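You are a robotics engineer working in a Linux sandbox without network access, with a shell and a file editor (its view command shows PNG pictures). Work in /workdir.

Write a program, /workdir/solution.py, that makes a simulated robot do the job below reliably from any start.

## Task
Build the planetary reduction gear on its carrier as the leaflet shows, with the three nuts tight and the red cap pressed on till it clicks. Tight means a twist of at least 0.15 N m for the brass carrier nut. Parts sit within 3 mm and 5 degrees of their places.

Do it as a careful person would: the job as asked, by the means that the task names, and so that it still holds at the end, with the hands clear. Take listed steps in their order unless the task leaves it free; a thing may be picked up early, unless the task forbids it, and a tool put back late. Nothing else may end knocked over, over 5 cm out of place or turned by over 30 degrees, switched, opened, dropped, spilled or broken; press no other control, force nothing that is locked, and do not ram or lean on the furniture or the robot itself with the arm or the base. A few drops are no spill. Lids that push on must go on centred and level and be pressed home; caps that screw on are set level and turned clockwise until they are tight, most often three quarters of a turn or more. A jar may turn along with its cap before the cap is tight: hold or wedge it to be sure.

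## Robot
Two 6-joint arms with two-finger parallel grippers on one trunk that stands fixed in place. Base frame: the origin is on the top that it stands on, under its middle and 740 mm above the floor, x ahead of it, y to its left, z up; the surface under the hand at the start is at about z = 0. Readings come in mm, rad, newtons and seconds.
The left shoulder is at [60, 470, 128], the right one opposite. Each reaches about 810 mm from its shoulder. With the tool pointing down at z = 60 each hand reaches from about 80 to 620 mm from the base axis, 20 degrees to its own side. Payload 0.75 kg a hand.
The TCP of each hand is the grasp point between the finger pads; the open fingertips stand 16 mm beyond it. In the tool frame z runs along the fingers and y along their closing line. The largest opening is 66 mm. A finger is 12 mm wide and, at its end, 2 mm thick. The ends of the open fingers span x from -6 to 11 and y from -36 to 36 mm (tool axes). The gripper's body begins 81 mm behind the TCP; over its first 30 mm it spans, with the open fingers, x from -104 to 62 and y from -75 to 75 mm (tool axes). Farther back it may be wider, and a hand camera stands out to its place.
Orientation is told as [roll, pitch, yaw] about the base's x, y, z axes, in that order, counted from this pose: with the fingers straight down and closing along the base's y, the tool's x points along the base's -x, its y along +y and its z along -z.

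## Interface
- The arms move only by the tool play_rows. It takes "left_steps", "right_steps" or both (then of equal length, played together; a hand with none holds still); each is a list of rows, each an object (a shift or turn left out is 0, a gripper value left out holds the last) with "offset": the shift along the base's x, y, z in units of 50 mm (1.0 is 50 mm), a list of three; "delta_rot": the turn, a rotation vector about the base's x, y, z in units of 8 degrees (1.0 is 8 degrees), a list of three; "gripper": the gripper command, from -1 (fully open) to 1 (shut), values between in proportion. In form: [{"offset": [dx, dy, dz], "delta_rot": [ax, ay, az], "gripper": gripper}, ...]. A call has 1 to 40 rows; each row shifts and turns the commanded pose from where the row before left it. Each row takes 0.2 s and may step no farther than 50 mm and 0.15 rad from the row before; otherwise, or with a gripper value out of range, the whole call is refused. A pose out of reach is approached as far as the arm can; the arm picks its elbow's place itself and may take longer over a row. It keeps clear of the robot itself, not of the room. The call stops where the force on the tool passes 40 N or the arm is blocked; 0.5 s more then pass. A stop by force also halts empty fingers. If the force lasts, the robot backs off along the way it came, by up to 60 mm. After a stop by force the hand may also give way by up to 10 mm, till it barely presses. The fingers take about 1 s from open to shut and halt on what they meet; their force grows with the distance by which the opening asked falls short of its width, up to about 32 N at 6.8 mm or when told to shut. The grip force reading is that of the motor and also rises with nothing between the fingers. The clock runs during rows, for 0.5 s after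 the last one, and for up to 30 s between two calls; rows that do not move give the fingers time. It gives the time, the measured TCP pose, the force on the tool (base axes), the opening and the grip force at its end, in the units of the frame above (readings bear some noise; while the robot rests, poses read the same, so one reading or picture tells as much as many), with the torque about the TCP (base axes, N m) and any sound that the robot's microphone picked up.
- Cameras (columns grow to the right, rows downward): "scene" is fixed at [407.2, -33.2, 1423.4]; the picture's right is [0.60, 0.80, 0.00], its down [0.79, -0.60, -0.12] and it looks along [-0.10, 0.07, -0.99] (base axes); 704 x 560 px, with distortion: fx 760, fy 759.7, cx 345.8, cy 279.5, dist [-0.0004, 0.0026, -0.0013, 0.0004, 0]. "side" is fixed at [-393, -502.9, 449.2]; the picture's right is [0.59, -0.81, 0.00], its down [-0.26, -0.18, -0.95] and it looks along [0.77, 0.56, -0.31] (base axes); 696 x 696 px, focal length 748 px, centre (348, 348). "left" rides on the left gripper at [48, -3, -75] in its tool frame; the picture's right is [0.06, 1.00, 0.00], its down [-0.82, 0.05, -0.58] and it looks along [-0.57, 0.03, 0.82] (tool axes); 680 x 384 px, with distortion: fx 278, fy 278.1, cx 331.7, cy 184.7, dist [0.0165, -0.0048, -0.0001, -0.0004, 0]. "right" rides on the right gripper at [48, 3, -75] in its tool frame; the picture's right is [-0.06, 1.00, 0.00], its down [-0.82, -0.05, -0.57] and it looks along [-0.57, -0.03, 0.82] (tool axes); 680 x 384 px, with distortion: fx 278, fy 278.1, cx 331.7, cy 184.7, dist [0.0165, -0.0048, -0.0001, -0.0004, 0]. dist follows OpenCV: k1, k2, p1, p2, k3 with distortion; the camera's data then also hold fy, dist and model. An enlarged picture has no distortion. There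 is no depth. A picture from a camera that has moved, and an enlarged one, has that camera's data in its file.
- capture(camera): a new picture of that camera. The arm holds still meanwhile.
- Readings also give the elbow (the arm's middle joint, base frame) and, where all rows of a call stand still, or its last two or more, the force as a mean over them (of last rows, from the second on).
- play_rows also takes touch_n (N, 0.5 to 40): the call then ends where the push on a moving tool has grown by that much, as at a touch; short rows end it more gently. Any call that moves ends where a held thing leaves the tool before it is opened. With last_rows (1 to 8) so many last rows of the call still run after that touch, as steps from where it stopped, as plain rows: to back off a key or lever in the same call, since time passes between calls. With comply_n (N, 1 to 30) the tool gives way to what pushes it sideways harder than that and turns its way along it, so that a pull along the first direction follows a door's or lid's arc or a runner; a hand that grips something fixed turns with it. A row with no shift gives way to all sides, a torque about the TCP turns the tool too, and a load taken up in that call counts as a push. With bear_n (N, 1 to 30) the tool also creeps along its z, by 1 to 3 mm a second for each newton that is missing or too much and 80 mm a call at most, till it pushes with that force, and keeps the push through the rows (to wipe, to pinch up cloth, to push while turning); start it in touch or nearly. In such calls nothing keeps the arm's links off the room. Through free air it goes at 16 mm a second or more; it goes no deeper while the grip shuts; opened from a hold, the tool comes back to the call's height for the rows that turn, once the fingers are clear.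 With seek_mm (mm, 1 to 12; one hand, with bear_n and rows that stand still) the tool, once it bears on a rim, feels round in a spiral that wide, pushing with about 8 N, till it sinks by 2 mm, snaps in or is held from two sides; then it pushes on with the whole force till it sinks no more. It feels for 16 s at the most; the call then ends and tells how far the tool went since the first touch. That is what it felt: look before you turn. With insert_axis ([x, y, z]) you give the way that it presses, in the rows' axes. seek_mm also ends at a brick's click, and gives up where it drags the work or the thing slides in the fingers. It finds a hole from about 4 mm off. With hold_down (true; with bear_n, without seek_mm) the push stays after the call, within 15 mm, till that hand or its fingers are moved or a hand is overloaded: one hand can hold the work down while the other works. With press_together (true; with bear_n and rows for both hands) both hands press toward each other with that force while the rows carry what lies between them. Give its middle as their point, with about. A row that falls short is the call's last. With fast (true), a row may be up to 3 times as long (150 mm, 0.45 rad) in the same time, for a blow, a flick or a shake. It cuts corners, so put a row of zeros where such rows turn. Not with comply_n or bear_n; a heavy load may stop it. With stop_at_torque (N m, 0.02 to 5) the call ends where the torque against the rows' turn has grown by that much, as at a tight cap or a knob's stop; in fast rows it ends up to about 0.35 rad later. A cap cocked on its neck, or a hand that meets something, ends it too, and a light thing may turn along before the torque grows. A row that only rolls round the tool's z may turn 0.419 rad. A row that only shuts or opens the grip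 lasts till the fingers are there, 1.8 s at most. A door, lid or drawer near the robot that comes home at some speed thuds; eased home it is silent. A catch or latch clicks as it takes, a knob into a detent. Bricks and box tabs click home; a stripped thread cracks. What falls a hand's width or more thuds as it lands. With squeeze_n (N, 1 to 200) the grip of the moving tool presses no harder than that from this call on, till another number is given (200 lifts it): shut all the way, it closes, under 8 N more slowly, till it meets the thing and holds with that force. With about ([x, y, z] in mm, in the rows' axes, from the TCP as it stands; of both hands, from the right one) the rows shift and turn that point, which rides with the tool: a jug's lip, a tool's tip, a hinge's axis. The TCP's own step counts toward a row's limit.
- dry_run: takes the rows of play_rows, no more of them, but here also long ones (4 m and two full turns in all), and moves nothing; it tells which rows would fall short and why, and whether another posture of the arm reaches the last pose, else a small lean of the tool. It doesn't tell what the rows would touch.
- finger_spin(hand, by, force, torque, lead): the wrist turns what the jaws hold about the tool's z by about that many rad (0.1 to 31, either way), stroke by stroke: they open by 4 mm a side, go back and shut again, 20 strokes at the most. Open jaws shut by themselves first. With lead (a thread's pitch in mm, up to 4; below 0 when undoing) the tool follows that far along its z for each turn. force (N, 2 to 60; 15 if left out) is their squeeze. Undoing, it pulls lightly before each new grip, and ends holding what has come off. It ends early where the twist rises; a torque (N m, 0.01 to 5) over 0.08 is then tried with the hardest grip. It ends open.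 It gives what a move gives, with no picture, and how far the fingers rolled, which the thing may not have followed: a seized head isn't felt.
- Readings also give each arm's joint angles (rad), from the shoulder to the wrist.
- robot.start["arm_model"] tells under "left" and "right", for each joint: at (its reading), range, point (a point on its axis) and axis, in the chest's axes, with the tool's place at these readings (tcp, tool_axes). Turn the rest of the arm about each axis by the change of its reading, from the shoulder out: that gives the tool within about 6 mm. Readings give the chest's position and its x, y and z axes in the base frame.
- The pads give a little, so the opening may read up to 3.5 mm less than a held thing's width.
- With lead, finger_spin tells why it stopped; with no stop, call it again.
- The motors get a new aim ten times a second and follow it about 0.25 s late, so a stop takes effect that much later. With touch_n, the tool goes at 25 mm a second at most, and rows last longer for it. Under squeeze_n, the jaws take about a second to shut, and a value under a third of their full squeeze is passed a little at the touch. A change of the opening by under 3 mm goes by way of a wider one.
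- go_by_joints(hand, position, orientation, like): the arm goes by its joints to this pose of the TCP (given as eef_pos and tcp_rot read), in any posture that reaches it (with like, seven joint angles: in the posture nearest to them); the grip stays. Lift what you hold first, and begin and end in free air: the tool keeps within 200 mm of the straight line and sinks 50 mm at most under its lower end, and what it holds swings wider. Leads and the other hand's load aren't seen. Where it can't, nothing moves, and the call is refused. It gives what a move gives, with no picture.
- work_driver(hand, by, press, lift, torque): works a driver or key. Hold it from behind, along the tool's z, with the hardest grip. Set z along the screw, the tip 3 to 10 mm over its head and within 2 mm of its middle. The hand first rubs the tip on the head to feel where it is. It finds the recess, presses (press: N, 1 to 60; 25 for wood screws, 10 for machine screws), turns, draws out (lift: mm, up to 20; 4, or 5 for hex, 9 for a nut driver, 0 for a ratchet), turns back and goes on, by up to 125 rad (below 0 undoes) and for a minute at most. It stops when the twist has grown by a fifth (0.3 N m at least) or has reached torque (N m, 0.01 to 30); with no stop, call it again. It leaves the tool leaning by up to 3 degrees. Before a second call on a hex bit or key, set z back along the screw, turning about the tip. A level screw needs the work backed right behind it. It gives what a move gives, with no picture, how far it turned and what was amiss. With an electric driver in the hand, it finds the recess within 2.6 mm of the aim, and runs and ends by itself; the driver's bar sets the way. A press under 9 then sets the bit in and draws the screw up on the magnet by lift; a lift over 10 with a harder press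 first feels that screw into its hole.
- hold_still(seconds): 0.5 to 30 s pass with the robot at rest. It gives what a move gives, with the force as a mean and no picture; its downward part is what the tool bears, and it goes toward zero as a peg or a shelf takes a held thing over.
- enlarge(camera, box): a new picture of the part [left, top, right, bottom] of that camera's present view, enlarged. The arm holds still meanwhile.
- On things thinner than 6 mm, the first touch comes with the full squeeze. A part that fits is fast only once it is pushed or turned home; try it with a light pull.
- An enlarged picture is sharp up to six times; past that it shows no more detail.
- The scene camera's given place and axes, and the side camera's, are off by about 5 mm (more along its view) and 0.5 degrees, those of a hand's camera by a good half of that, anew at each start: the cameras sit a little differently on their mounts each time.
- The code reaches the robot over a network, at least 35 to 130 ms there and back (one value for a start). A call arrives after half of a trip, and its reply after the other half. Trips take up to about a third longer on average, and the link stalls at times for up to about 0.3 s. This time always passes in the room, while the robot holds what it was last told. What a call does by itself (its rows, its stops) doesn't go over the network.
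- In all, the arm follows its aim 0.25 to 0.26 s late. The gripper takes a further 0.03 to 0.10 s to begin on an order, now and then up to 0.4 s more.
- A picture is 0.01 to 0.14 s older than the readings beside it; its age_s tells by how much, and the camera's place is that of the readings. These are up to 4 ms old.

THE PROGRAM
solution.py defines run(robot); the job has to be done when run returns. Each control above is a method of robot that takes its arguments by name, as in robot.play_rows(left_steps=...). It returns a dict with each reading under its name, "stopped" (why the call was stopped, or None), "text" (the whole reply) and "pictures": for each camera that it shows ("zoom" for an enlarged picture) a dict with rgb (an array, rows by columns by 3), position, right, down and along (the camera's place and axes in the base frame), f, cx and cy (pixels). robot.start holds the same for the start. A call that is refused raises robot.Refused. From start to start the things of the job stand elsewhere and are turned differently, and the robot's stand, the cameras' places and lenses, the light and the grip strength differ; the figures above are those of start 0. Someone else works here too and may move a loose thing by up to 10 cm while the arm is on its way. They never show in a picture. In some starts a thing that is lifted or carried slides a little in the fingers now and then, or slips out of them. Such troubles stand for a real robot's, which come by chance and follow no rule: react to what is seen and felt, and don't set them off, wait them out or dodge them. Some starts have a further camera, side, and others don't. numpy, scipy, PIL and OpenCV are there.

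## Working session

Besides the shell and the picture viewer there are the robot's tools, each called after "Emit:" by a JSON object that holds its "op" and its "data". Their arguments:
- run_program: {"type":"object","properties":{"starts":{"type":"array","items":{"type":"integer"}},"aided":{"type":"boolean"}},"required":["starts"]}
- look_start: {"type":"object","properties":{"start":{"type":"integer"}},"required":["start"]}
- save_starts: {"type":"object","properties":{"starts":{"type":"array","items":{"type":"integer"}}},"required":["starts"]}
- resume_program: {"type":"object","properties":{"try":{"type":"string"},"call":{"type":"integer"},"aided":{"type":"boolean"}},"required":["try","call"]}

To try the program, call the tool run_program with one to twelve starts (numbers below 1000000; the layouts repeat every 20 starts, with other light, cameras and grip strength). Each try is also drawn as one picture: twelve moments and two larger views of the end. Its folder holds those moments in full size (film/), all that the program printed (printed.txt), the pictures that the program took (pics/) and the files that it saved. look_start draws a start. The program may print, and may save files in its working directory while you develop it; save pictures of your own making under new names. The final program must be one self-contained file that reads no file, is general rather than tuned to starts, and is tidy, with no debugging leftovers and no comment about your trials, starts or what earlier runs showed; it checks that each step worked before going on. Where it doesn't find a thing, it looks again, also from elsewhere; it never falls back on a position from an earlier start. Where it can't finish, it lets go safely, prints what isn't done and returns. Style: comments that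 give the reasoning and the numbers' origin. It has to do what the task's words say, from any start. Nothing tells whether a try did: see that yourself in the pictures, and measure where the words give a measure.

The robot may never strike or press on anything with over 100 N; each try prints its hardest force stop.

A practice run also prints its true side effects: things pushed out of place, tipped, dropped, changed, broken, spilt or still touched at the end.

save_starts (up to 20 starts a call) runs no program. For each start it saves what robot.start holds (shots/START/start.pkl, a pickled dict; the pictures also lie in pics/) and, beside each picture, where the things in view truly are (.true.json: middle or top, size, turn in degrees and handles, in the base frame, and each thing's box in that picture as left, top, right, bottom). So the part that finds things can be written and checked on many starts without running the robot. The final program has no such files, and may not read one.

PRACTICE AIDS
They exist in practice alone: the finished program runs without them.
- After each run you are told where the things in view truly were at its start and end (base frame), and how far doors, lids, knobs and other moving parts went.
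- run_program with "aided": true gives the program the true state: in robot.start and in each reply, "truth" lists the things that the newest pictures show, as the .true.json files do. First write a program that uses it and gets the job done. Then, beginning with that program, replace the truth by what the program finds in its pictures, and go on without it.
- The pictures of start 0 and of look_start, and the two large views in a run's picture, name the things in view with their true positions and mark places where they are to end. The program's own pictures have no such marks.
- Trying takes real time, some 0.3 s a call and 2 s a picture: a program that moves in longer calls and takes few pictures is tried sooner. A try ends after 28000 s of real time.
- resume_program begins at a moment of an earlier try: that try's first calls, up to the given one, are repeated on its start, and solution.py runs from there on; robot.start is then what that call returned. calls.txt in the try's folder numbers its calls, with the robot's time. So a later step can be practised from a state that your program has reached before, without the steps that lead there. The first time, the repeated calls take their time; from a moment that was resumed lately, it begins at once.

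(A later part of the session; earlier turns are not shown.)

```bash
cd /workdir; ls runs/016_start28; cat runs/016_start28/calls.txt | tail -12; cat src/g_find.py
```

```text
calls.txt
film
film.png
log.pkl
out.txt
pics
printed.txt
solution.py
views.pkl
73 107.1 s play_rows
74 107.2 s enlarge
75 109.5 s play_rows
76 109.6 s enlarge
77 111.4 s play_rows
78 111.5 s enlarge
79 111.6 s dry_run
80 113.4 s play_rows
81 113.5 s enlarge
82 113.6 s dry_run
83 115.8 s play_rows
84 115.9 s enlarge


# --------------------------------------------------------------------------------------------
# Finding loose parts: each way in which each kind can rest is tried against the picture
# --------------------------------------------------------------------------------------------

class Sighting:
    """A Fit of a kind, in the base frame."""

    def __init__(self, kind, view, fit):
        self.kind, self.view, self.T = kind, view, view.T @ fit.T
        self.score, self.share, self.quality = fit.score, fit.share, fit.quality
        self.middle = apply(self.T, kind.middle)
        # Clutter matches a quarter of any outline by chance; the rest counts by its length (mm).
        self.worth = (self.quality - 0.25) * math.sqrt(fit.length / view.scale(self.middle))


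def resting_doubt(kind, T, shift, height, tilt, yaw):
    """The covariance of a part at T that can slide and turn on what it lies on."""
    return spread((shift, shift, height), (tilt, tilt, yaw), inv(pose(apply(T, kind.middle))) @ T)


def lying(kind, bearing):
    """The turn of a part that lies on its side with its top this way, and its middle's height."""
    R = about_z(bearing) @ about_y(np.pi / 2)
    return (R @ about_y(0.09) @ about_z(30 * DEG), 10.4) if kind is NUT else (R, kind.radius)  # on flange and flat


def leaning(kind, tilt, downhill, level):
    """The turn of a flat part that has the lowest point of its rim at this level, and its middle's height."""
    return turn(tilt * np.cross(Z, downhill)), level + kind.radius * math.sin(tilt) + kind.height / 2 * math.cos(tilt)


def rests(bench, kind, point, oddness):
    """The kind's poses over a point. oddness 0: upright; 1: lying, upside down, off its peg or half
    off the board; 2: propped up on anything."""
    outside, levels = bench.past_edge(point), bench.levels(point, 16)
    compass = [bench.ground[:3, :3] @ polar(1, k * 45 * DEG) for k in range(8)]
    ways = []  # the turn, and the height of the middle
    if oddness == (kind in PEGGED):
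        ways += [(np.eye(3), level + kind.height / 2) for level in levels]
    if oddness == 0 and kind in PEGGED and outside < 0:
        ways.append((np.eye(3), PEG_TOP + kind.height / 2))
    if oddness == 1 and kind.radius < 12:
        count = 24 if kind is NUT else 16 if kind in (PIN, CAP) else 10
        for k in range(count):
            R, height = lying(kind, k / count * np.pi * (1 if kind.reversible else 2))
            ways += [(R, level + height) for level in levels]
        if not kind.reversible:
            ways += [(DOWN, level + kind.height / 2) for level in levels]
    elif oddness == 1 and -kind.radius < outside < kind.radius + 15:
        for out in compass:
            if bench.past_edge(point + 10 * out) - bench.past_edge(point - 10 * out) > 12:
                for foot in (1.85, 1.35, 1.05, 0.88):  # from its lower rim to the board's edge, in radii
                    ways.append(leaning(kind, math.asin(min(BOARD_TOP / (foot * kind.radius), 0.75)), out, 0))
    elif oddness == 2 and kind.radius > 12:
        tilts = (0.1, 0.2, 0.35) if kind.radius > 40 else (0.22, 0.45, 0.7)
        ways += [leaning(kind, tilt, out, level) for tilt in tilts for out in compass for level in levels]
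    return [pose(np.r_[point[:2], height] - R @ kind.middle, R) for R, height in ways]


def slid(view, kind, T, reach):
    """The best place for a part within reach (mm) of T at the same height, and its score."""
    middle = apply(T, kind.middle)
    scale = view.scale(middle)
    score, shift = view.slide(kind.shape, inv(view.T) @ T, reach * scale, 2 + int(scale > 3.5))
    return score, moved(T, view.place(view.pixel(middle) + shift, middle[2]) - middle)


def spins(kind, T, always=False):
    """T turned about its axis, in steps over one tooth or side."""
    count = {COVER: 24, NUT: 5}.get(kind, 4) if kind.turns and (always or abs(T[2, 2]) > 0.3) else 1
    return [T @ pose(R=about_z(2 * np.pi * (k - count // 2) / count / max(kind.turns, 1))) for k in range(count)]


def fitted(view, kind, T):
    """Fits a loose part that has been placed to a few pixels."""
    T = max((slid(view, kind, spun, 2.5) for spun in spins(kind, T)), key=lambda found: found[0])[1]
    upright = abs(T[2, 2]) > 0.995
    tilt = 0.01 if upright else 0.04 if abs(T[2, 2]) < 0.2 else 0.15
    doubt = resting_doubt(kind, T, 3, 1.0 if upright else 1.5, tilt, 0.15)
    return Sighting(kind, view, view.fit(kind.shape, inv(view.T) @ T, doubt, 4))


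def streak(view, centre, reach):
    """A polished pin that lies mirrors the lamps in streaks, which run its length and stop at its ends.
    Tells how clearly such streaks show within reach of centre, and the pin's pose if they are its."""
    step, half, found = 0.7, reach + 24, []
    gray = np.sqrt(cv2.cvtColor(view.rgb, cv2.COLOR_RGB2GRAY) + np.float32(8))
    gray = cv2.GaussianBlur(gray, (0, 0), 0.55 * view.scale(centre))
    lens = np.array([[view.f, 0, view.centre[0]], [0, view.f, view.centre[1]], [0, 0, 1]])
    grid, rim = np.array([[step, 0, -half], [0, step, -half], [0, 0, 1]]), int(24 / step)

    def mean(image, length, width):
        return cv2.blur(image, tuple(2 * int(mm / step / 2) + 1 for mm in (length, width)))

    for T in (pose(centre, about_z(k * 6 * DEG)) for k in range(30)):  # as seen from above, with the pin along the rows
        flat, blind = (cv2.warpPerspective(image, lens @ (inv(view.T) @ T)[:3, [0, 1, 3]] @ grid, (int(2 * half / step),) * 2,
                                           flags=cv2.WARP_INVERSE_MAP | cv2.INTER_LINEAR, borderValue=1) for image in (gray, view.blind))
        along, across = (cv2.Scharr(flat, cv2.CV_32F, *d, scale=1 / 32 / step) for d in ((1, 0), (0, 1)))
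        wall, piece = mean(across, 28, 0), mean(across, 3, 0)
        power, contrast = mean(wall * wall, 0, 12) + 1e-6, mean(np.abs(wall), 0, 12) + 1e-6
        alike = [mean(wall * np.roll(piece, int(mm / step), 1), 0, 12) / power for mm in (-14, 14, -20, 20)]
        ends = np.clip(np.minimum(*alike[:2]).clip(0, 1) - np.maximum(*np.abs(alike[2:])), 0, 1)
        straight = power / mean(along * along + across * across + 0.01, 28, 12)
        ridged = 1 - (mean(wall, 0, 12) / contrast) ** 2  # not just a step
        clear = ends * straight * ridged * power / (power + 0.25) * (mean(np.float32(blind), 38, 12) < 0.1)
        merit = (clear * np.minimum(clear, 0.4) * contrast)[rim:-rim, rim:-rim]
        v, u = np.array(np.unravel_index(merit.argmax(), merit.shape)) + rim
        shade = mean(flat, 28, 1.5)[:, u]  # 5 mm from its middle line, it mirrors its own shadow
        middle = min(range(v - 6, v + 7), key=lambda row: shade[row - 7] + shade[row + 7])
        found.append((merit.max(), clear[v, u], T @ pose(grid @ (u, middle, 1) - Z)))
    _, clear, T = max(found, key=lambda f: f[0])
    return clear, T @ pose((-PIN.height / 2, 0, -4.5), about_y(np.pi / 2))


def lying_pins(bench, view, point, reach):
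    """Sightings by their streaks, as little of the outline may show."""
    found = []
    for clear, T in (streak(view, np.r_[point[:2], level + 10.5], reach) for level in bench.levels(point, 16)):
        if clear > 0.3:
            fit = view.fit(PIN.shape, inv(view.T) @ T, resting_doubt(PIN, T, 0.4, 0.3, 0.01, 0.03), 4)
            fit.quality = max(fit.quality, (2 * clear + fit.score) / 3)
            found.append(Sighting(PIN, view, fit))
    return found


def right_colour(sighting):
    """The cap is red, and the other small parts are not."""
    view, middle = sighting.view, sighting.middle
    u, v = np.clip(view.pixel(middle), 0, view.size - 1).astype(int)
    half = int(6 * view.scale(middle))
    red = np.median(redness(view.rgb[max(v - half, 0):v + half + 1, max(u - half, 0):u + half + 1]))
    return red > 1.5 if sighting.kind is CAP else red < 2.5


def plausible(bench, sighting):
    """Whether it has the right colour, and rests on something without being sunk in it."""
    kind, view, middle = sighting.kind, sighting.view, sighting.middle
    points = apply(sighting.T, kind.points)
    if not right_colour(sighting) or bench.is_mirage(sighting) or gaps(bench.furniture(), points).min() < -3.5:
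        return False
    if kind.radius > 12 and sighting.T[:3, 2] @ unit(view.T[:3, 3] - middle) < 0.4:
        return False  # a disc seen edge on would match any straight line
    on_print = bench.past_edge(view.place(view.pixel(middle), BOARD_TOP), bench.LABEL) < 6
    if sighting.quality < 0.55 and on_print or sighting.quality < 0.45 and bench.over_carrier(middle):
        return False  # there, clutter matches more than it does elsewhere
    lowest = points[:, 2].argmin()
    levels = bench.levels(middle, 4) + bench.levels(points[lowest], 4) * int(0.3 < sighting.T[2, 2] < 0.998)
    levels += [PEG_TOP] * int(kind in PEGGED)
    return np.abs(np.array(levels) - points[lowest, 2]).min() < 4


def candidates(bench, view, kind, points, reach, oddness):
    """Sightings of a kind within reach of the points."""
    tries, found = [], []
    for point in points:
        scored = sorted((slid(view, kind, T, reach) for T in rests(bench, kind, point, oddness)), key=lambda t: -t[0])
        tries += [(score, T) for score, T in scored[:4] if score > 0.28]
    for _, T in sorted(tries, key=lambda t: -t[0]):
        if sum(np.linalg.norm(s.middle - apply(T, kind.middle)) < 14 for s in found) < 4:
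            found.append(fitted(view, kind, T))
    if kind is PIN and oddness == 1:
        found += [s for point in points for s in lying_pins(bench, view, point, reach)]
    return [s for s in found if s.share > (0.3 if kind.radius > 40 else 0.7) and plausible(bench, s)]


def rivals(kind):
    """The other kinds that a part could be taken for."""
    return [other for other in KIT if other is not kind and (other.radius > 40) == (kind.radius > 40)]


def identify(bench, view, kinds, point, reach=12, expected=None):
    """The best account of what a close picture shows near a point; None if there is no good one.
    expected: the pose in which the first kind was last seen there."""
    found = [] if expected is None else [fitted(view, kinds[0], slid(view, kinds[0], expected, reach)[1])]
    for oddness in range(3):
        if oddness < 2 or all(s.quality < 0.6 for s in found):
            fresh = [s for kind in kinds for s in candidates(bench, view, kind, [point], reach, oddness)]
            found = sorted(found + [s for s in fresh if not overlaps(bench, s)], key=lambda s: -s.worth)
    DEV.found(view, 'identify', found)  #dev
    if not found:
        return None
    # A polished pin mirrors the board, and so hides much of its outline.
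    needed = 0.3 if found[0].kind is PIN else 0.4
    as_expected = expected is not None and found[0].kind is kinds[0] and np.linalg.norm(found[0].middle - point) < 4
    return found[0] if found[0].quality > needed - 0.07 * as_expected else None


def hide(view, bench, arm=None, but=None):
    """Tells a picture what of the assembly, and of this arm's load, can hide a thing from it."""
    things = [(part.kind.shape, part.T) for part in bench.seated() if part is not but]
    things += [(CARRIER, bench.carrier)] * int(but is not CARRIER)
    view.hiders = [(shape, inv(view.T) @ T) for shape, T in things]
    if arm and arm.held:
        view.hiders.append((arm.held.shape, inv(arm.mount) @ arm.hold))


def cover_up(view, kind, T):
    """Keeps the edges of a part that is accounted for out of further searches."""
    C = inv(view.T) @ T
    if apply(C, kind.points)[:, 2].min() > 20:
        mask = view.silhouette(apply(C, kind.points), 3)
        if kind is ANNULUS:
            gap = [view.silhouette(apply(C, circle(53, z))) for z in (0, 19)]
            mask &= ~(gap[0] & gap[1])
        view.ignore(mask)


def mute_board(bench, view):
    (x0, y0), (x1, y1) = bench.BOARD
    board = Shape().block([(x0, y0), (x1, y0), (x1, y1), (x0, y1)], 0, BOARD_TOP, 150)
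    view.mute(board, bench.ground, int(2.5 * view.scale(view.place(view.size / 2, 0))))


def cover_known(bench, view, over_carrier=False):
    """over_carrier: a part may have fallen on the assembly, so only its edges are kept out."""
    hide(view, bench)
    mute_board(bench, view)
    for part in bench.parts + bench.sockets:
        if part.seat and over_carrier:
            view.mute(part.kind.shape, part.T, 2)
        else:
            cover_up(view, part.kind, part.T)
    hulls = [apply(bench.leaflet @ bench.LEAN, lattice((0,), np.array([-0.5, 0.5]) * bench.leaflet_width, (0, 90)))]
    if over_carrier:
        view.mute(CARRIER, bench.carrier, 2)
    else:
        hulls += [at + lattice((-7, 7), (-7, 7), (DISC_TOP, 90)) for at in [np.zeros(3)] + STUDS]
        hulls += [np.vstack([circle(66, 27), circle(66, DISC_TOP)]), lattice((-69, 69), (-69, 69), (12, 21))]
    for points in hulls:
        P = apply(inv(view.T) @ bench.ground, points)
        if P[:, 2].min() > 20:
            view.ignore(view.silhouette(P, 2))


def unrest(view, point):
    """For each pixel, how far (mm) it is from a patch with edges of most directions."""
    scale = view.scale(point)
    window = (2 * int(13 * scale) + 1,) * 2
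    amounts = np.sort([cv2.blur(np.float32(layer > 0.35), window) for layer in view.direction_maps(2)], axis=0)
    return cv2.distanceTransform((amounts[2] < 0.012 / scale).astype(np.uint8), cv2.DIST_L2, 3) / scale


def proposals(bench, view, kinds, oddness):
    """What a wide picture seems to show besides the known things."""
    middle, found = view.place(view.size / 2, 15), []
    calm = unrest(view, middle)
    for kind in kinds:
        step = 40 if kind.radius > 40 else 24
        axis = np.arange(-260, 261, step)
        grid = middle + lattice(axis, axis, (0,))
        uv = view.pixel(grid)
        u, v = np.clip(uv, 0, view.size - 1).astype(int).T
        near = (np.abs(uv - np.c_[u, v]) < step).all(1) & (calm[v, u] < step / 2 + kind.radius * (kind is ANNULUS))
        found += candidates(bench, view, kind, [p for p in grid[near] if bench.within(p)], 0.6 * step, oddness)
    edges = view.direction_maps(2).max(0) > 0.35
    for s in found:  # print and folded cloth have edges all round what seems a part; real ones stand free
        P, scale = apply(inv(view.T) @ s.T, s.kind.points), view.scale(s.middle)
        s.worth -= 4 * edges[view.silhouette(P, int(10 * scale)) & ~view.silhouette(P, int(3 * scale))].mean()
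    return [s for s in found if s.quality > 0.2]


def overlaps(bench, sighting):
    """Whether a known thing stands there. A small part may lie within the annulus, or on the assembly."""
    for part in bench.parts + bench.sockets:
        apart = np.linalg.norm((part.middle - sighting.middle)[:2])
        small, large = sorted((part.kind, sighting.kind), key=lambda kind: kind.radius)
        inside = large is ANNULUS and small is not ANNULUS and apart < 56 - 0.7 * small.radius
        if part.seat:
            sunk = gaps(part.solids(), apply(sighting.T, sighting.kind.points)).min() < -3.5
            if sunk and not part.kind.turns or part.kind is sighting.kind and np.linalg.norm(part.middle - sighting.middle) < 9:
                return True
        elif not inside and apart < large.radius + 0.6 * small.radius:
            return True
    return False


def go_and_look(bench, point, distance, size, yaws=(0, 2.9, -2.9)):
    """A picture of a point from above, by the nearer arm that can; None if neither can."""
    for arm in sorted(bench.arms, key=lambda arm: np.linalg.norm(point - arm.shoulder)):
        T = vantage(bench, arm, point, distance, yaws)
        if T is not None:
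            with contextlib.suppress(Shortfall):
                bench.travel(arm, T, WIDEST)
                return look(arm, point, size)
    return None


def find_leaflet(bench):
    """By its foot and its sides; it is an A3 sheet."""
    right, left = -210 * Y, 210 * Y
    up = apply(bench.LEAN, 200 * Z)
    sheet = Shape().line(right, left, 60).line(right, right + up, 40).line(left, left + up, 40)
    for distance in (360, 300):
        view = go_and_look(bench, apply(bench.ground @ bench.leaflet, up / 3), distance, 600, (0,))
        if view:
            mute_board(bench, view)
            fits = []
            for y in range(-120, 121, 10):
                T = inv(view.T) @ bench.ground @ bench.leaflet @ pose((12, y, 0))
                _, shift = view.slide(sheet, T, 12 * view.f / T[2, 3], 1)
                T = view.T @ T
                T = inv(view.T) @ pose(view.place(view.pixel(T[:3, 3]) + shift, 0), T[:3, :3])
                fits.append(view.fit(sheet, T, spread((2, 2, 0.3), (0.002, 0.02, 0.02)), 3))
            fit = max(fits, key=lambda fit: fit.score)
            T = inv(bench.ground) @ view.T @ fit.T
            DEV.note('leaflet', 'v%d' % view.n, fit.score, fit.share, T[:3, 3], turn_vector(T[:3, :3]) / DEG, np.array([f.score for f in fits]))  #dev
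            if fit.score > 0.5:
                bench.leaflet, bench.leaflet_width = pose(T[:3, 3] * (1, 1, 0), about_z(heading(T[:, 0]))), 420
                return


def take_stock(bench, points, yaws=(0, 2.9, -2.9), over_carrier=False, close_looks=14):
    """Looks down on the points and enters the parts that were missing."""
    views = [view for view in (go_and_look(bench, point, 280, 185, yaws) for point in points) if view]
    for view in views:
        cover_known(bench, view, over_carrier)

    def enter(sighting):
        bench.enter(sighting.kind, sighting.T)
        DEV.found(sighting.view, 'enter', [sighting])  #dev
        for view in views:
            cover_up(view, sighting.kind, sighting.T)

    # Large parts go first, as their teeth and holes pass for small ones; then what is plain to see.
    for large in (True, False):
        kinds = [kind for kind in bench.missing() if (kind.radius > 40) == large]
        for s in sorted((s for view in views for s in proposals(bench, view, kinds, 0)), key=lambda s: -s.worth):
            if s.quality > 0.62 and s.kind in bench.missing() and not overlaps(bench, s):
                enter(s)
    # What is left is faint, or lies oddly. The likeliest places get a close look.
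    kinds, tried = [kind for kind in bench.missing() if kind is not SOCKET], []
    found = [s for view in views for oddness in (0, 1) for s in proposals(bench, view, kinds, oddness)] if kinds else []
    for s in sorted(found, key=lambda s: -s.worth):
        if len(tried) < close_looks and s.kind in bench.missing() and not overlaps(bench, s) \
                and all(np.linalg.norm((s.middle - point)[:2]) > 18 for point in tried):
            tried.append(s.middle)
            DEV.found(s.view, 'doubtful', [s])  #dev
            distance = 150 + s.kind.radius if bench.past_edge(s.middle) < 80 else 280  # farther out, unknown things stand
            view = go_and_look(bench, s.middle, distance, 50 + 1.5 * s.kind.radius)
            if view:
                cover_known(bench, view, over_carrier)
                seen = identify(bench, view, [s.kind] + rivals(s.kind), s.middle, expected=s.T if s.T[2, 2] > 0.99 else None)
                if seen and seen.kind in bench.missing():
                    enter(seen)


def tiles(bench, shift=(0, 0), margin=0):
    """Points whose pictures overlap and cover the board with 70 mm round it, row by row."""
    points = []
    for row, y in enumerate(np.array([-105, -315] + [-460] * margin + [105, 315] + [460] * margin) + shift[1]):
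        xs = np.arange(-105 - 100 * margin, 300 if abs(y) > 200 else 200, 100) + shift[0]
        points += [apply(bench.ground, (x, y, 15)) for x in (xs[::-1] if row % 2 else xs)]
    return points


def search(bench, kind, near=None):
    """Looks for a missing part: round where it was, then everywhere, then from other sides."""
    rounds = [(tiles(bench), (0, 2.9, -2.9), False), (tiles(bench, (50, 0), 1), (1.0, -1.0, 2.1, -2.1), True)]
    if near is not None:
        near = np.r_[near[:2], 15]
        rounds.insert(0, ([near - 55 * X, near + 55 * X], (0, 2.9, -2.9), bench.over_carrier(near, 40)))
    for points, yaws, over_carrier in rounds:
        if kind not in bench.missing():
            return
        take_stock(bench, points, yaws, over_carrier)
```

```bash
cd /workdir; cat src/a_base.py src/b_vision.py src/c_parts.py
```

```text
import contextlib
import functools
import heapq
import math

import cv2
import numpy as np
from scipy.spatial.transform import Rotation

cv2.setNumThreads(1)
X, Y, Z = np.eye(3)
DEG = np.pi / 180


class Setback(Exception):
    """A step went wrong in a way that another try may mend."""


class Shortfall(Setback):
    """The robot cut a move short to keep clear of itself."""


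class Trouble(Exception):
    """Something that the program can't get past."""


# --------------------------------------------------------------------------------------------
# Poses: 4 x 4 matrices, mm and rad
# --------------------------------------------------------------------------------------------

def turn(vector):
    return cv2.Rodrigues(np.asarray(vector, float))[0]


def about_z(a):
    c, s = math.cos(a), math.sin(a)
    return np.array([[c, -s, 0], [s, c, 0], [0, 0, 1]])


def about_y(a):
    c, s = math.cos(a), math.sin(a)
    return np.array([[c, 0, s], [0, 1, 0], [-s, 0, c]])


def turn_vector(R):
    return Rotation.from_matrix(R).as_rotvec()


def pose(p=(0, 0, 0), R=None):
    T = np.eye(4)
    T[:3, 3] = p
    if R is not None:
        T[:3, :3] = R
    return T


def inv(T):
    return pose(-T[:3, :3].T @ T[:3, 3], T[:3, :3].T)


def apply(T, points):
    return np.asarray(points, float) @ T[:3, :3].T + T[:3, 3]


def nudged(T, step):
    """T shifted and turned by six numbers in its own axes."""
    return T @ pose(step[:3], turn(step[3:]))


def step_between(A, B):
    D = inv(A) @ B
    return np.r_[D[:3, 3], turn_vector(D[:3, :3])]


def carried(T):
    """Takes a small step of a frame to the step of a frame that rides on it at T."""
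    back = T[:3, :3].T
    return np.block([[back, back @ np.cross(np.eye(3), T[:3, 3]).T], [np.zeros((3, 3)), back]])


def between(A, B, share):
    return nudged(A, share * step_between(A, B))


def moved(T, shift):
    """T shifted in the base's axes."""
    return pose(T[:3, 3] + shift, T[:3, :3])


def unit(v):
    return np.asarray(v, float) / max(np.linalg.norm(v), 1e-9)


def wrap(a, period=2 * np.pi):
    return (a + period / 2) % period - period / 2


def polar(radius, angle, z=0.0):
    return np.array([radius * np.cos(angle), radius * np.sin(angle), z])


def circle(radius, z):
    return np.array([polar(radius, a, z) for a in np.linspace(0, 2 * np.pi, 12 + int(radius / 2), endpoint=False)])


def heading(v):
    return float(np.arctan2(v[1], v[0]))


def align(a, b):
    """The smallest turn that takes direction a to direction b."""
    axis = np.cross(a, b)
    return turn(unit(axis) * np.arctan2(np.linalg.norm(axis), np.dot(a, b)))


# --------------------------------------------------------------------------------------------
# Seeing: edge models of known things are fitted to the sharp edges of a picture. Bare metal
# mirrors whatever is round it, so its outline is trusted and its shade is not.
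# --------------------------------------------------------------------------------------------

class Shape:
    """The edges that a thing shows, and the upright cylinders with which it hides others."""

    def __init__(self):
        self.points, self.along, self.length = np.zeros((0, 3)), np.zeros((0, 3)), np.zeros(0)
        self.faces = np.zeros((0, 2, 3))  # an edge shows only if one of its two faces does
        self.rods, self.solids = [], []

    def _add(self, points, along, length, faces=None):
        self.points = np.vstack([self.points, points])
        self.along = np.vstack([self.along, along])
        self.length = np.r_[self.length, np.full(len(points), length)]
        self.faces = np.vstack([self.faces, np.zeros((len(points), 2, 3)) if faces is None else faces])
        return self

    def ring(self, r, z, at=(0, 0), weight=1.0, slopes=None):
        """slopes: how far the normals of its two faces lean outward from straight up."""
        n = 32 if r < 8 else 48 if r < 25 else 128
        a = (np.arange(n) + 0.5) * 2 * np.pi / n
        out = np.c_[np.cos(a), np.sin(a), np.zeros(n)]
        faces = None if slopes is None else np.stack([out * np.sin(s) + Z * np.cos(s) for s in slopes], 1)
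        return self._add(r * out + (at[0], at[1], z), np.cross(Z, out), weight * 2 * np.pi * r / n, faces)

    def tube(self, r, z0, z1, bevel, at=(0, 0), bore=0.0, bore_bevel=0.0, foot=True):
        """A turned body with bevelled edges; r may be 0 for a bore alone."""
        for radius, cut, way in ((r, bevel, 1), (bore, bore_bevel, -1)):
            if radius:
                lean = way * np.pi / 4
                self.ring(radius - way * cut, z1, at, slopes=(0, lean))
                self.ring(radius, z1 - cut, at, slopes=(lean, 2 * lean))
                if foot:
                    self.ring(radius, z0 + cut, at, slopes=(2 * lean, 3 * lean))
                    self.ring(radius - way * cut, z0, at, slopes=(3 * lean, 4 * lean))
        if r:
            self.rod(r, z0 + bevel * foot, z1 - bevel, at)
            self.solid(r, z0 + bevel * foot, z1 - bevel, at, [(at[0], at[1], bore)] if bore else [])
        return self

    def line(self, a, b, n=6, faces=None, weight=1.0):
        a, b = np.array(a, float), np.array(b, float)
        return self._add(a + np.outer((np.arange(n) + 0.5) / n, b - a), np.tile(unit(b - a), (n, 1)),
                         weight * np.linalg.norm(b - a) / n, None if faces is None else np.tile(faces, (n, 1, 1)))

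    def block(self, corners, z0, z1, n=6, weight=1.0):
        """A prism on corners that run anticlockwise."""
        corners = [np.array([x, y, 0.0]) for x, y, *_ in corners]
        walls = [unit(np.cross(b - a, Z)) for a, b in zip(corners, corners[1:] + corners[:1])]
        for k, (a, b) in enumerate(zip(corners, corners[1:] + corners[:1])):
            self.line(a + z1 * Z, b + z1 * Z, n, (walls[k], Z), weight)
            self.line(a + z0 * Z, b + z0 * Z, n, (walls[k], walls[k]), weight / 2)
            self.line(a + z0 * Z, a + z1 * Z, 8, (walls[k - 1], walls[k]), weight / 2)
        return self

    def teeth(self, count, z, flank, face=1):
        """A gear's face; flank lists (radius, half thickness) from a tooth's root to its tip."""
        side = [(r, math.asin(half / r)) for r, half in flank]
        tooth = [(r, -a) for r, a in side] + side[::-1]
        corners = [polar(r, a + 2 * np.pi * k / count, z) for k in range(count) for r, a in tooth]
        for a, b in zip(corners, corners[1:] + corners[:1]):
            self.line(a, b, 1, (face * Z, face * Z))
        return self

    def rod(self, r, z0, z1, at=(0, 0)):
        """The two sides of a cylinder's outline, which depend on where it is seen from."""
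        self.rods.append((at[0], at[1], r, z0, z1))
        return self

    def solid(self, r, z0, z1, at=(0, 0), holes=()):
        self.solids.append((at[0], at[1], r, z0, z1, holes))
        return self

    def hides(self, points, eye):
        """Which points are hidden from the eye (both in this shape's axes)."""
        ray = eye - points
        rise = np.where(np.abs(ray[:, 2]) < 1e-6, 1e-6, ray[:, 2])
        flat = np.maximum((ray[:, :2] ** 2).sum(1), 1e-9)
        hidden = np.zeros(len(points), bool)
        skin = 0.06  # an edge must not be hidden by the face that it lies on
        for x, y, r, z0, z1, holes in self.solids:
            ta, tb = (z0 + skin - points[:, 2]) / rise, (z1 - skin - points[:, 2]) / rise
            t0, t1 = np.maximum(np.minimum(ta, tb), 0), np.minimum(np.maximum(ta, tb), 1)
            off = points[:, :2] - (x, y)
            t = np.clip(-(off * ray[:, :2]).sum(1) / flat, t0, np.maximum(t0, t1))
            hit = (t1 > t0) & (((off + t[:, None] * ray[:, :2]) ** 2).sum(1) < (r - skin) ** 2)
            for hx, hy, hr in holes:
                off = points[:, :2] - (hx, hy)
                ends = [((off + s[:, None] * ray[:, :2]) ** 2).sum(1) for s in (t0, t1)]
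                hit &= np.maximum(*ends) > (hr + skin) ** 2
            hidden |= hit
        return hidden

    def edges(self, eye):
        """Points, directions and lengths of the edges seen from the eye."""
        facing = (np.einsum('ifk,ik->if', self.faces, eye - self.points) >= 0).any(1)
        points, along, length = [self.points[facing]], [self.along[facing]], [self.length[facing]]
        for x, y, r, z0, z1 in self.rods:
            off = eye[:2] - (x, y)
            if np.hypot(*off) > r:
                n = 6 if z1 - z0 < 8 else 16
                z = z0 + (np.arange(n) + 0.5) * (z1 - z0) / n
                for side in (-1, 1):
                    foot = polar(r, heading(off) + side * np.arccos(r / np.hypot(*off))) + (x, y, 0)
                    points.append(foot + np.outer(z, Z))
                    along.append(np.tile(Z, (n, 1)))
                    length.append(np.full(n, (z1 - z0) / n))
        points, along, length = np.vstack(points), np.vstack(along), np.concatenate(length)
        seen = ~self.hides(points, eye)
        return points[seen], along[seen], length[seen]


def camera_pose(picture):
    axes = np.array([picture['right'], picture['down'], picture['along']], float).T
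    return pose(picture['position'], Rotation.from_matrix(axes).as_matrix())


def redness(rgb):
    """Over 2.5 for the cap, even under glare; under 1 for wood, brass and steel in any tint of light."""
    return np.sqrt(rgb.astype(np.float32) + 8) @ np.float32([1, -1.5, 0.5])


def edge_tensor(image, faintest):
    """The products xx, xy and yy of a picture's slopes, and the least power that stands out from its grain."""
    smooth = cv2.GaussianBlur(image, (0, 0), 0.8)
    gx, gy = (np.atleast_3d(cv2.Scharr(smooth, cv2.CV_32F, *d, scale=1 / 32)) for d in ((1, 0), (0, 1)))
    tensor = np.dstack([(gx * gx).sum(2), (gx * gy).sum(2), (gy * gy).sum(2)])
    return tensor, 14 * float(np.median(tensor[::4, ::4, 0] + tensor[::4, ::4, 2])) + faintest


class View:
    """A picture without distortion, with the strength and direction of its edges."""
    BINS = 8

    def __init__(self, picture, T=None):
        self.rgb, self.T = picture['rgb'], T  # T: where the camera truly is
        self.f, self.centre = float(picture['f']), np.array([picture['cx'], picture['cy']], float)
        if 'dist' in picture:
            K = np.array([[self.f, 0, self.centre[0]], [0, picture['fy'], self.centre[1]], [0, 0, 1]])
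            pinhole = np.array([[self.f, 0, self.centre[0]], [0, self.f, self.centre[1]], [0, 0, 1]])
            maps = cv2.initUndistortRectifyMap(K, np.asarray(picture['dist'], float), None, pinhole,
                                               self.rgb.shape[1::-1], cv2.CV_32FC1)
            self.rgb = cv2.remap(self.rgb, *maps, cv2.INTER_LINEAR, borderMode=cv2.BORDER_REPLICATE)
        self.size = np.array(self.rgb.shape[1::-1])
        self.blind = np.zeros(self.rgb.shape[:2], np.uint8)  # where the fingers are
        self.hiders = []                                     # (shape, pose in the camera's axes)
        self.muted = np.zeros((self.BINS, *self.blind.shape), np.uint8)  # known edges, by direction
        self.tensor, self.floor = edge_tensor(np.sqrt(self.rgb.astype(np.float32) + 8), 0.004)  # the root evens out the grain
        self._maps = {}

    def keep_red(self):
        """Keeps only the outlines of red things, and the edges within them."""
        red = redness(self.rgb)
        outlines, floor = edge_tensor(np.maximum(red, 0.5), 0.03)
        within = cv2.erode(np.uint8(cv2.blur(red, (3, 3)) > 2), np.ones((11, 11), np.uint8))
        self.tensor, self._maps = np.where(within[..., None], self.tensor, outlines * self.floor / floor), {}

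    def project(self, points):
        return self.centre + self.f * points[..., :2] / np.maximum(points[..., 2:], 1e-3)

    def pixel(self, points):
        """Where points of the base frame are in the picture."""
        return self.project(apply(inv(self.T), points))

    def place(self, pixel, height):
        """The point at this height that a pixel shows."""
        ray = self.T[:3, :3] @ np.r_[(pixel - self.centre) / self.f, 1.0]
        return self.T[:3, 3] + ray * (height - self.T[2, 3]) / ray[2]

    def scale(self, point):
        """Pixels to the mm at a point of the base frame."""
        return self.f / max(apply(inv(self.T), point)[2], 20)

    def silhouette(self, points, margin=0):
        """The pixels within the hull of these points (camera's axes)."""
        hull = cv2.convexHull(np.clip(self.project(points), -1e5, 1e5).astype(np.int32))
        mask = cv2.fillConvexPoly(np.zeros_like(self.blind), hull, 1)
        return cv2.polylines(mask, [hull], True, 1, 2 * margin + 1) > 0

    def ignore(self, mask):
        self.blind[mask] = 1
        for maps in self._maps.values():
            maps[:, mask] = 0

    def mute(self, shape, T, margin):
        """Keeps the edges of a known thing (base frame) out of the slides, but not those that cross them."""
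        _, _, uv, normal, length, _ = self.outline(shape, inv(self.T) @ T, whole=True)
        half = np.maximum(length, 8)[:, None] / 2 * normal[:, ::-1] * (1, -1)
        strokes, bins = np.stack([uv - half, uv + half], 1).round().astype(np.int32), self.bins(normal)
        for k, layer in enumerate(self.muted):
            cv2.polylines(layer, list(strokes[(bins - k + 1) % self.BINS < 3]), False, 1, 2 * margin + 1)
        for maps in self._maps.values():
            maps[self.muted > 0] = 0

    def bins(self, normal):
        return np.round(np.arctan2(normal[:, 1], normal[:, 0]) * self.BINS / np.pi).astype(int) % self.BINS

    def outline(self, shape, T, whole=False):
        """The edges of shape at T (camera's axes) that this picture should show, and their share of all."""
        points, along, length = shape.edges(inv(T)[:3, 3])
        P, D = apply(T, points), along @ T[:3, :3].T
        uv = self.project(P)
        keep = (P[:, 2] > 20) & (uv > 3).all(1) & (uv < self.size - 4).all(1)
        if not whole:
            keep[keep] = self.blind[uv[keep, 1].astype(int), uv[keep, 0].astype(int)] == 0
        for other, where in self.hiders:
            if keep.any():
                back = inv(where)
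                keep[keep] = ~other.hides(apply(back, P[keep]), back[:3, 3])
        share = length[keep].sum() / max(length.sum(), 1e-9)
        points, P, D, uv, length = points[keep], P[keep], D[keep], uv[keep], length[keep]
        tangent = self.f * (D[:, :2] - P[:, :2] * D[:, 2:] / P[:, 2:]) / P[:, 2:]
        scale = np.maximum(np.linalg.norm(tangent, axis=1), 1e-6)
        normal = np.c_[-tangent[:, 1], tangent[:, 0]] / scale[:, None]
        return points, P, uv, normal, length * scale, share

    def crossings(self, uv, normal, reach):
        """Along each normal: where edges of that direction cross it, and how clear each is."""
        s = np.arange(-np.ceil(reach) - 1, np.ceil(reach) + 1.1, 1.0, dtype=np.float32)
        at = (uv[:, None, :] + s[None, :, None] * normal[:, None, :]).astype(np.float32)
        t = cv2.remap(self.tensor, at[..., 0], at[..., 1], cv2.INTER_LINEAR)
        nx, ny = normal[:, :1], normal[:, 1:]
        power = np.maximum(t[..., 0] * nx * nx + 2 * t[..., 1] * nx * ny + t[..., 2] * ny * ny, 0)
        g = np.sqrt(power)
        before, mid, after = g[:, :-2], g[:, 1:-1], g[:, 2:]
        peak = (mid >= before) & (mid > after)
        shift = 0.5 * (before - after) / np.minimum(before - 2 * mid + after, -1e-9)
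        square = (power / (t[..., 0] + t[..., 2] + 1e-9))[:, 1:-1] ** 4
        clear = np.where(peak, square * mid ** 2 / (mid ** 2 + self.floor), 0)
        return s[1:-1] + np.where(peak, shift, 0), clear

    def direction_maps(self, slack):
        """Per direction: how clear an edge of that direction lies within slack pixels."""
        if slack not in self._maps:
            a, b, c = cv2.split(self.tensor)
            power = a + c
            g = np.sqrt(power)
            sharp = np.clip(3 * (g - cv2.blur(g, (7, 7))) / (g + 1e-6), 0, 1)  # not soft shadows
            clear = sharp * power / (power + self.floor)
            cos2, sin2 = (a - c) / (power + 1e-9), 2 * b / (power + 1e-9)
            kernel = np.ones((2 * slack + 1,) * 2, np.uint8)
            maps = []
            for k in range(self.BINS):
                angle = 2 * np.pi * k / self.BINS
                fits = np.clip((cos2 * np.float32(np.cos(angle)) + sin2 * np.float32(np.sin(angle)) - 0.6) / 0.3, 0, 1)
                maps.append(cv2.blur(cv2.dilate(clear * fits, kernel), (3, 3)))
            self._maps[slack] = np.array(maps) * ((self.blind | self.muted) == 0)
            self._maps[slack][:, [0, -1]] = self._maps[slack][:, :, [0, -1]] = 0
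        return self._maps[slack]

    def slide(self, shape, T, reach, slack=2, most=120):
        """Slides the outline over the picture: the best score and the shift (pixels) that gave it."""
        _, _, uv, normal, length, share = self.outline(shape, T, whole=True)
        if share < 0.15:
            return 0.0, np.zeros(2)
        marks = np.searchsorted(np.cumsum(length), (np.arange(most) + 0.5) * length.sum() / most)
        uv, k = uv[marks], self.bins(normal[marks])
        steps = np.arange(-(reach // slack), reach // slack + 1).astype(int) * slack
        u = np.clip(np.round(uv[:, :1]).astype(int) + steps, 0, self.size[0] - 1)
        v = np.clip(np.round(uv[:, 1:]).astype(int) + steps, 0, self.size[1] - 1)
        score = self.direction_maps(slack)[k[:, None, None], v[:, :, None], u[:, None, :]].mean(0)
        row, column = np.unravel_index(score.argmax(), score.shape)
        return float(score[row, column]), steps[[column, row]]

    def fit(self, shape, T, doubt, reach=8.0, expected=None):
        """Moves T till the outline lies on the picture's edges.

        doubt is the covariance of T's step from expected. The pull of each edge fades with its
        distance, over a range that narrows from reach to a pixel.
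        """
        expected = T if expected is None else expected
        belief = np.linalg.inv(doubt)
        ranges = [reach]
        while ranges[-1] > 1.0:
            ranges.append(max(ranges[-1] / 2, 1.0))
        for width in ranges + [1.0]:
            points, P, uv, normal, length, share = self.outline(shape, T)
            if len(uv) < 8:
                return Fit(expected, doubt)
            offsets, clear = self.crossings(uv, normal, 2.5 * width)
            push = self.f * np.c_[normal, -(normal * P[:, :2]).sum(1) / P[:, 2]] / P[:, 2:] @ T[:3, :3]
            J = np.c_[push, np.cross(points, push)]
            count = length / 12  # errors along an edge are alike over about 12 pixels
            strayed, step = step_between(expected, T), np.zeros(6)
            for _ in range(4):
                pull = clear * np.exp(-0.5 * ((offsets - (J @ step)[:, None]) / width) ** 2)
                total = pull.sum(1)
                target = (pull * offsets).sum(1) / (total + 1e-9)
                weight = count * total / (total + 0.25) / max(0.7, 0.5 * width) ** 2
                information = J.T @ (weight[:, None] * J) + belief
                step = np.linalg.solve(information, J.T @ (weight * target) - belief @ strayed)
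            T = nudged(T, step)
        match = (clear * np.exp(-0.5 * ((offsets - (J @ step)[:, None]) / 1.2) ** 2)).max(1)
        # Straight clutter can match one or two sides of an outline, but not all of them.
        outward = normal * np.sign(((uv - (uv.min(0) + uv.max(0)) / 2) * normal).sum(1))[:, None]
        sides = np.maximum(outward @ polar(1, np.arange(8) * np.pi / 4, np.zeros(8))[:2], 0) ** 4 * length[:, None]
        weakest = (match @ sides / (sides.sum(0) + 0.005 * length.sum())).min()
        return Fit(T, np.linalg.inv(information), match @ length / length.sum(), weakest, length.sum(), share)


class Fit:
    """A fitted pose and its covariance. share: how much of the outline is in sight; length: that in
    pixels; score: how much of it lies on edges; weakest: the same for its worst side."""

    def __init__(self, T, covariance, score=0.0, weakest=0.0, length=0.0, share=0.0):
        self.T, self.covariance, self.score, self.weakest = T, covariance, score, weakest
        self.length, self.share, self.quality = length, share, (score + weakest) / 2


def spread(shifts, turns, T=np.eye(4)):
    """The covariance of a thing at T in a frame that is this unsure (mm and rad, by its axes)."""
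    C = carried(T)
    return C @ np.diag(np.r_[np.broadcast_to(shifts, 3), np.broadcast_to(turns, 3)] ** 2) @ C.T


# --------------------------------------------------------------------------------------------
# The kit. Sizes are measured in close-ups. Each part has z along its axis, from its underside.
# --------------------------------------------------------------------------------------------

SIDE = (np.pi / 2, np.pi / 2)  # an edge that shows only with the outer wall
BOARD_TOP, PEG_TOP, DISC_TOP = 12.0, 21.0, 41.0
ORBIT = 40.5                   # pins and studs stand on this circle: module 2.25, 20 + 16 teeth
PINS = [polar(ORBIT, k * 120 * DEG) for k in range(3)]
STUDS = [polar(ORBIT, (60 + k * 120) * DEG) for k in range(3)]


def carrier_shape():
    """z counts from the top of the disc."""
    shape = Shape().ring(65.74, 0).ring(65.74, -13.56, weight=0.3).solid(65.74, -13.56, 0)
    shape.tube(6.93, 0, 48.33, 1.13, foot=False)
    for pin, stud in zip(PINS, STUDS):
        shape.ring(6.58, 0, pin)
        shape.rod(7.45, 0, 19.57, stud).ring(7.45, 19.57, stud).solid(7.45, 0, 19.57, stud)
        shape.rod(3.94, 19.57, 41.47, stud).ring(3.02, 42.39, stud).solid(3.94, 19.57, 41.47, stud)
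    corners = [(1, 1), (-1, 1), (-1, -1), (1, -1)]
    for (a, b), (c, d) in zip(corners, corners[1:] + corners[:1]):
        shape.line((59.66 * a, 59.66 * b, -19.68), (59.66 * c, 59.66 * d, -19.68), 40)
        shape.ring(4.64, -19.68, (52.11 * a, 52.11 * b))
    return shape


def planet_shape():
    shape = Shape().teeth(16, 16, [(15.0, 1.75), (17.95, 1.0), (19.7, 0.35)])
    shape.ring(10.19, 16, slopes=(0, -0.8)).ring(9.7, 0.5, weight=0.5, slopes=(-1.57, -1.57))
    return shape.solid(17, 0, 15.5, holes=[(0, 0, 9.7)])


def sun_shape():
    shape = Shape().teeth(20, 16, [(19.5, 1.77), (22.0, 1.13), (24.25, 0.45)])
    return shape.tube(14, 16, 34.2, 1.2, bore=7.5, bore_bevel=1.2, foot=False).solid(21.5, 0, 15.5, holes=[(0, 0, 7.5)])


def annulus_shape():
    shape = Shape().teeth(52, 19, [(61.37, 2.17), (58.71, 1.19), (56.63, 0.72)])
    return shape.ring(65.56, 19).ring(65.7, 0, weight=0.3, slopes=SIDE).solid(65.5, 0, 18.7, holes=[(0, 0, 58.5)])


def cover_shape():
    shape = Shape().ring(53.2, 9).ring(53.4, 0.4, weight=0.5, slopes=SIDE).ring(20.1, 18.2).ring(15.43, 18.2)
    for pin, stud in zip(PINS, STUDS):
        shape.ring(7.5, 9, pin, 2).ring(5.64, 9, stud, 2)
    holes = [(0, 0, 15)] + [(*at[:2], 7) for at in PINS] + [(*at[:2], 5.1) for at in STUDS]
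    return shape.solid(53.2, 0.4, 9, holes=holes).solid(20.1, 9, 18, holes=holes[:1])


def nut_shape():
    """Fingers bear fully on it along its y, which runs through two of the corners that show."""
    shape = Shape()
    for k in range(6):
        a, b = (30 + k * 60) * DEG, (90 + k * 60) * DEG
        wall, last = polar(1, a + 30 * DEG), polar(1, a - 30 * DEG)
        shape.line(polar(10.2, a, 20), polar(10.2, b, 20), 8, (Z, Z))
        shape.line(polar(10.95, a, 19.4), polar(10.95, b, 19.4), 8, (wall, wall), 0.5)
        shape.line(polar(10.95, a, 2), polar(10.95, a, 19.4), 10, (last, wall), 0.6)
    shape.ring(4.93, 20, slopes=(0, 0)).ring(11.4, 1.6, weight=0.6, slopes=(0, 1.57))
    shape.ring(11.0, 0, slopes=(np.pi, np.pi)).ring(5.5, 0, slopes=(np.pi, np.pi))
    return shape.solid(9.5, 2, 19.9, holes=[(0, 0, 4.3)]).solid(11, 0.1, 1.6, holes=[(0, 0, 4.3)])


def cap_shape():
    shape = Shape().ring(11.5, 11.9, slopes=(0, np.pi / 2)).ring(11.5, 8.7, weight=0.5, slopes=SIDE)
    shape.ring(11.5, 0.7, slopes=(np.pi / 2, np.pi)).ring(7.5, 0, slopes=(np.pi, np.pi))
    return shape.rod(11.5, 0.7, 11.9).solid(11.5, 0.7, 11.9)


class Kind:
    """rings: its body as (inner radius, outer radius, bottom, top).
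    hold: the width that the fingers take, how high their tips are then, and how far (rad) they
    may slant across the part when it is fitted.
    turns: how many teeth or sides it has, 0 if it is round.
    weight: in N, where it is enough to bend the arm."""

    def __init__(self, name, shape, rings, hold, turns=0, reversible=True, weight=0.0):
        self.name, self.shape, self.rings = name, shape, rings
        self.width, self.hold_height, self.slant = hold
        self.turns, self.reversible, self.weight = turns, reversible, weight
        self.radius, self.height = max(ring[1] for ring in rings), max(ring[3] for ring in rings)
        self.middle = self.height / 2 * Z
        self.points = np.vstack([circle(outer, z) for _, outer, z0, z1 in rings for z in (z0, z1)])

    def span(self, hold):
        """Its width between the fingers, with this pose in the tool's axes."""
        return self.height if abs(hold[1, 2]) > 0.7 else self.width


CARRIER = carrier_shape()
PIN = Kind('pin', Shape().tube(6, 0, 36, 1.5), [(0, 6, 0, 36)], (12, 23, 0.5))
WASHER = Kind('washer', Shape().tube(13.5, 0, 3, 0.8, bore=6.55, bore_bevel=0.8), [(6.5, 13.5, 0, 3)], (27, -1.2, 0.5))
THRUST = Kind('thrust ring', Shape().tube(17.5, 0, 3, 0.8, bore=7.55, bore_bevel=0.8), [(7.5, 17.5, 0, 3)], (35, -1.2, 0.5))
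CAGE = Kind('cage', Shape().tube(9.17, 0, 16.1, 0.6, bore=6.5, bore_bevel=0.6), [(6.5, 9.2, 0, 16.1)], (18.4, 7, 0.5))
SUN = Kind('sun', sun_shape(), [(7.5, 24.5, 0, 16), (7.5, 14, 16, 34.2)], (28, 21, 0.5), 20, False, 1.7)
PLANET = Kind('planet', planet_shape(), [(9.7, 20, 0, 16)], (39.6, 7, 0.33), 16, True, 0.9)
ANNULUS = Kind('annulus', annulus_shape(), [(56.5, 65.7, 0, 19)], (9.2, 6, 0.17), 52, True, 4.3)
COVER = Kind('cover', cover_shape(), [(15, 53.5, 0, 9), (15, 20.5, 9, 18.2)], (41, 11.5, 0.5), 3, False, 5.5)
NUT = Kind('nut', nut_shape(), [(4, 11.2, 0, 20)], (20, 10, 0), 6, False)
CAP = Kind('cap', cap_shape(), [(0, 11.5, 0, 12.6)], (23, 4, 0.33), 0, False)
# The board has three empty wooden sockets, and pegs that lift the flat parts.
SOCKET = Kind('socket', Shape().ring(12, 10).ring(6.7, 10).ring(12, 0, weight=0.5, slopes=SIDE).solid(12, 0, 10, holes=[(0, 0, 6.7)]),
              [(6.7, 12, 0, 10)], (24, 5, 0))
KIT = {ANNULUS: 1, COVER: 1, SUN: 1, PLANET: 3, THRUST: 1, WASHER: 3, NUT: 3, CAP: 1, CAGE: 3, PIN: 3, SOCKET: 3}
PEGGED = (WASHER, THRUST, COVER)
```

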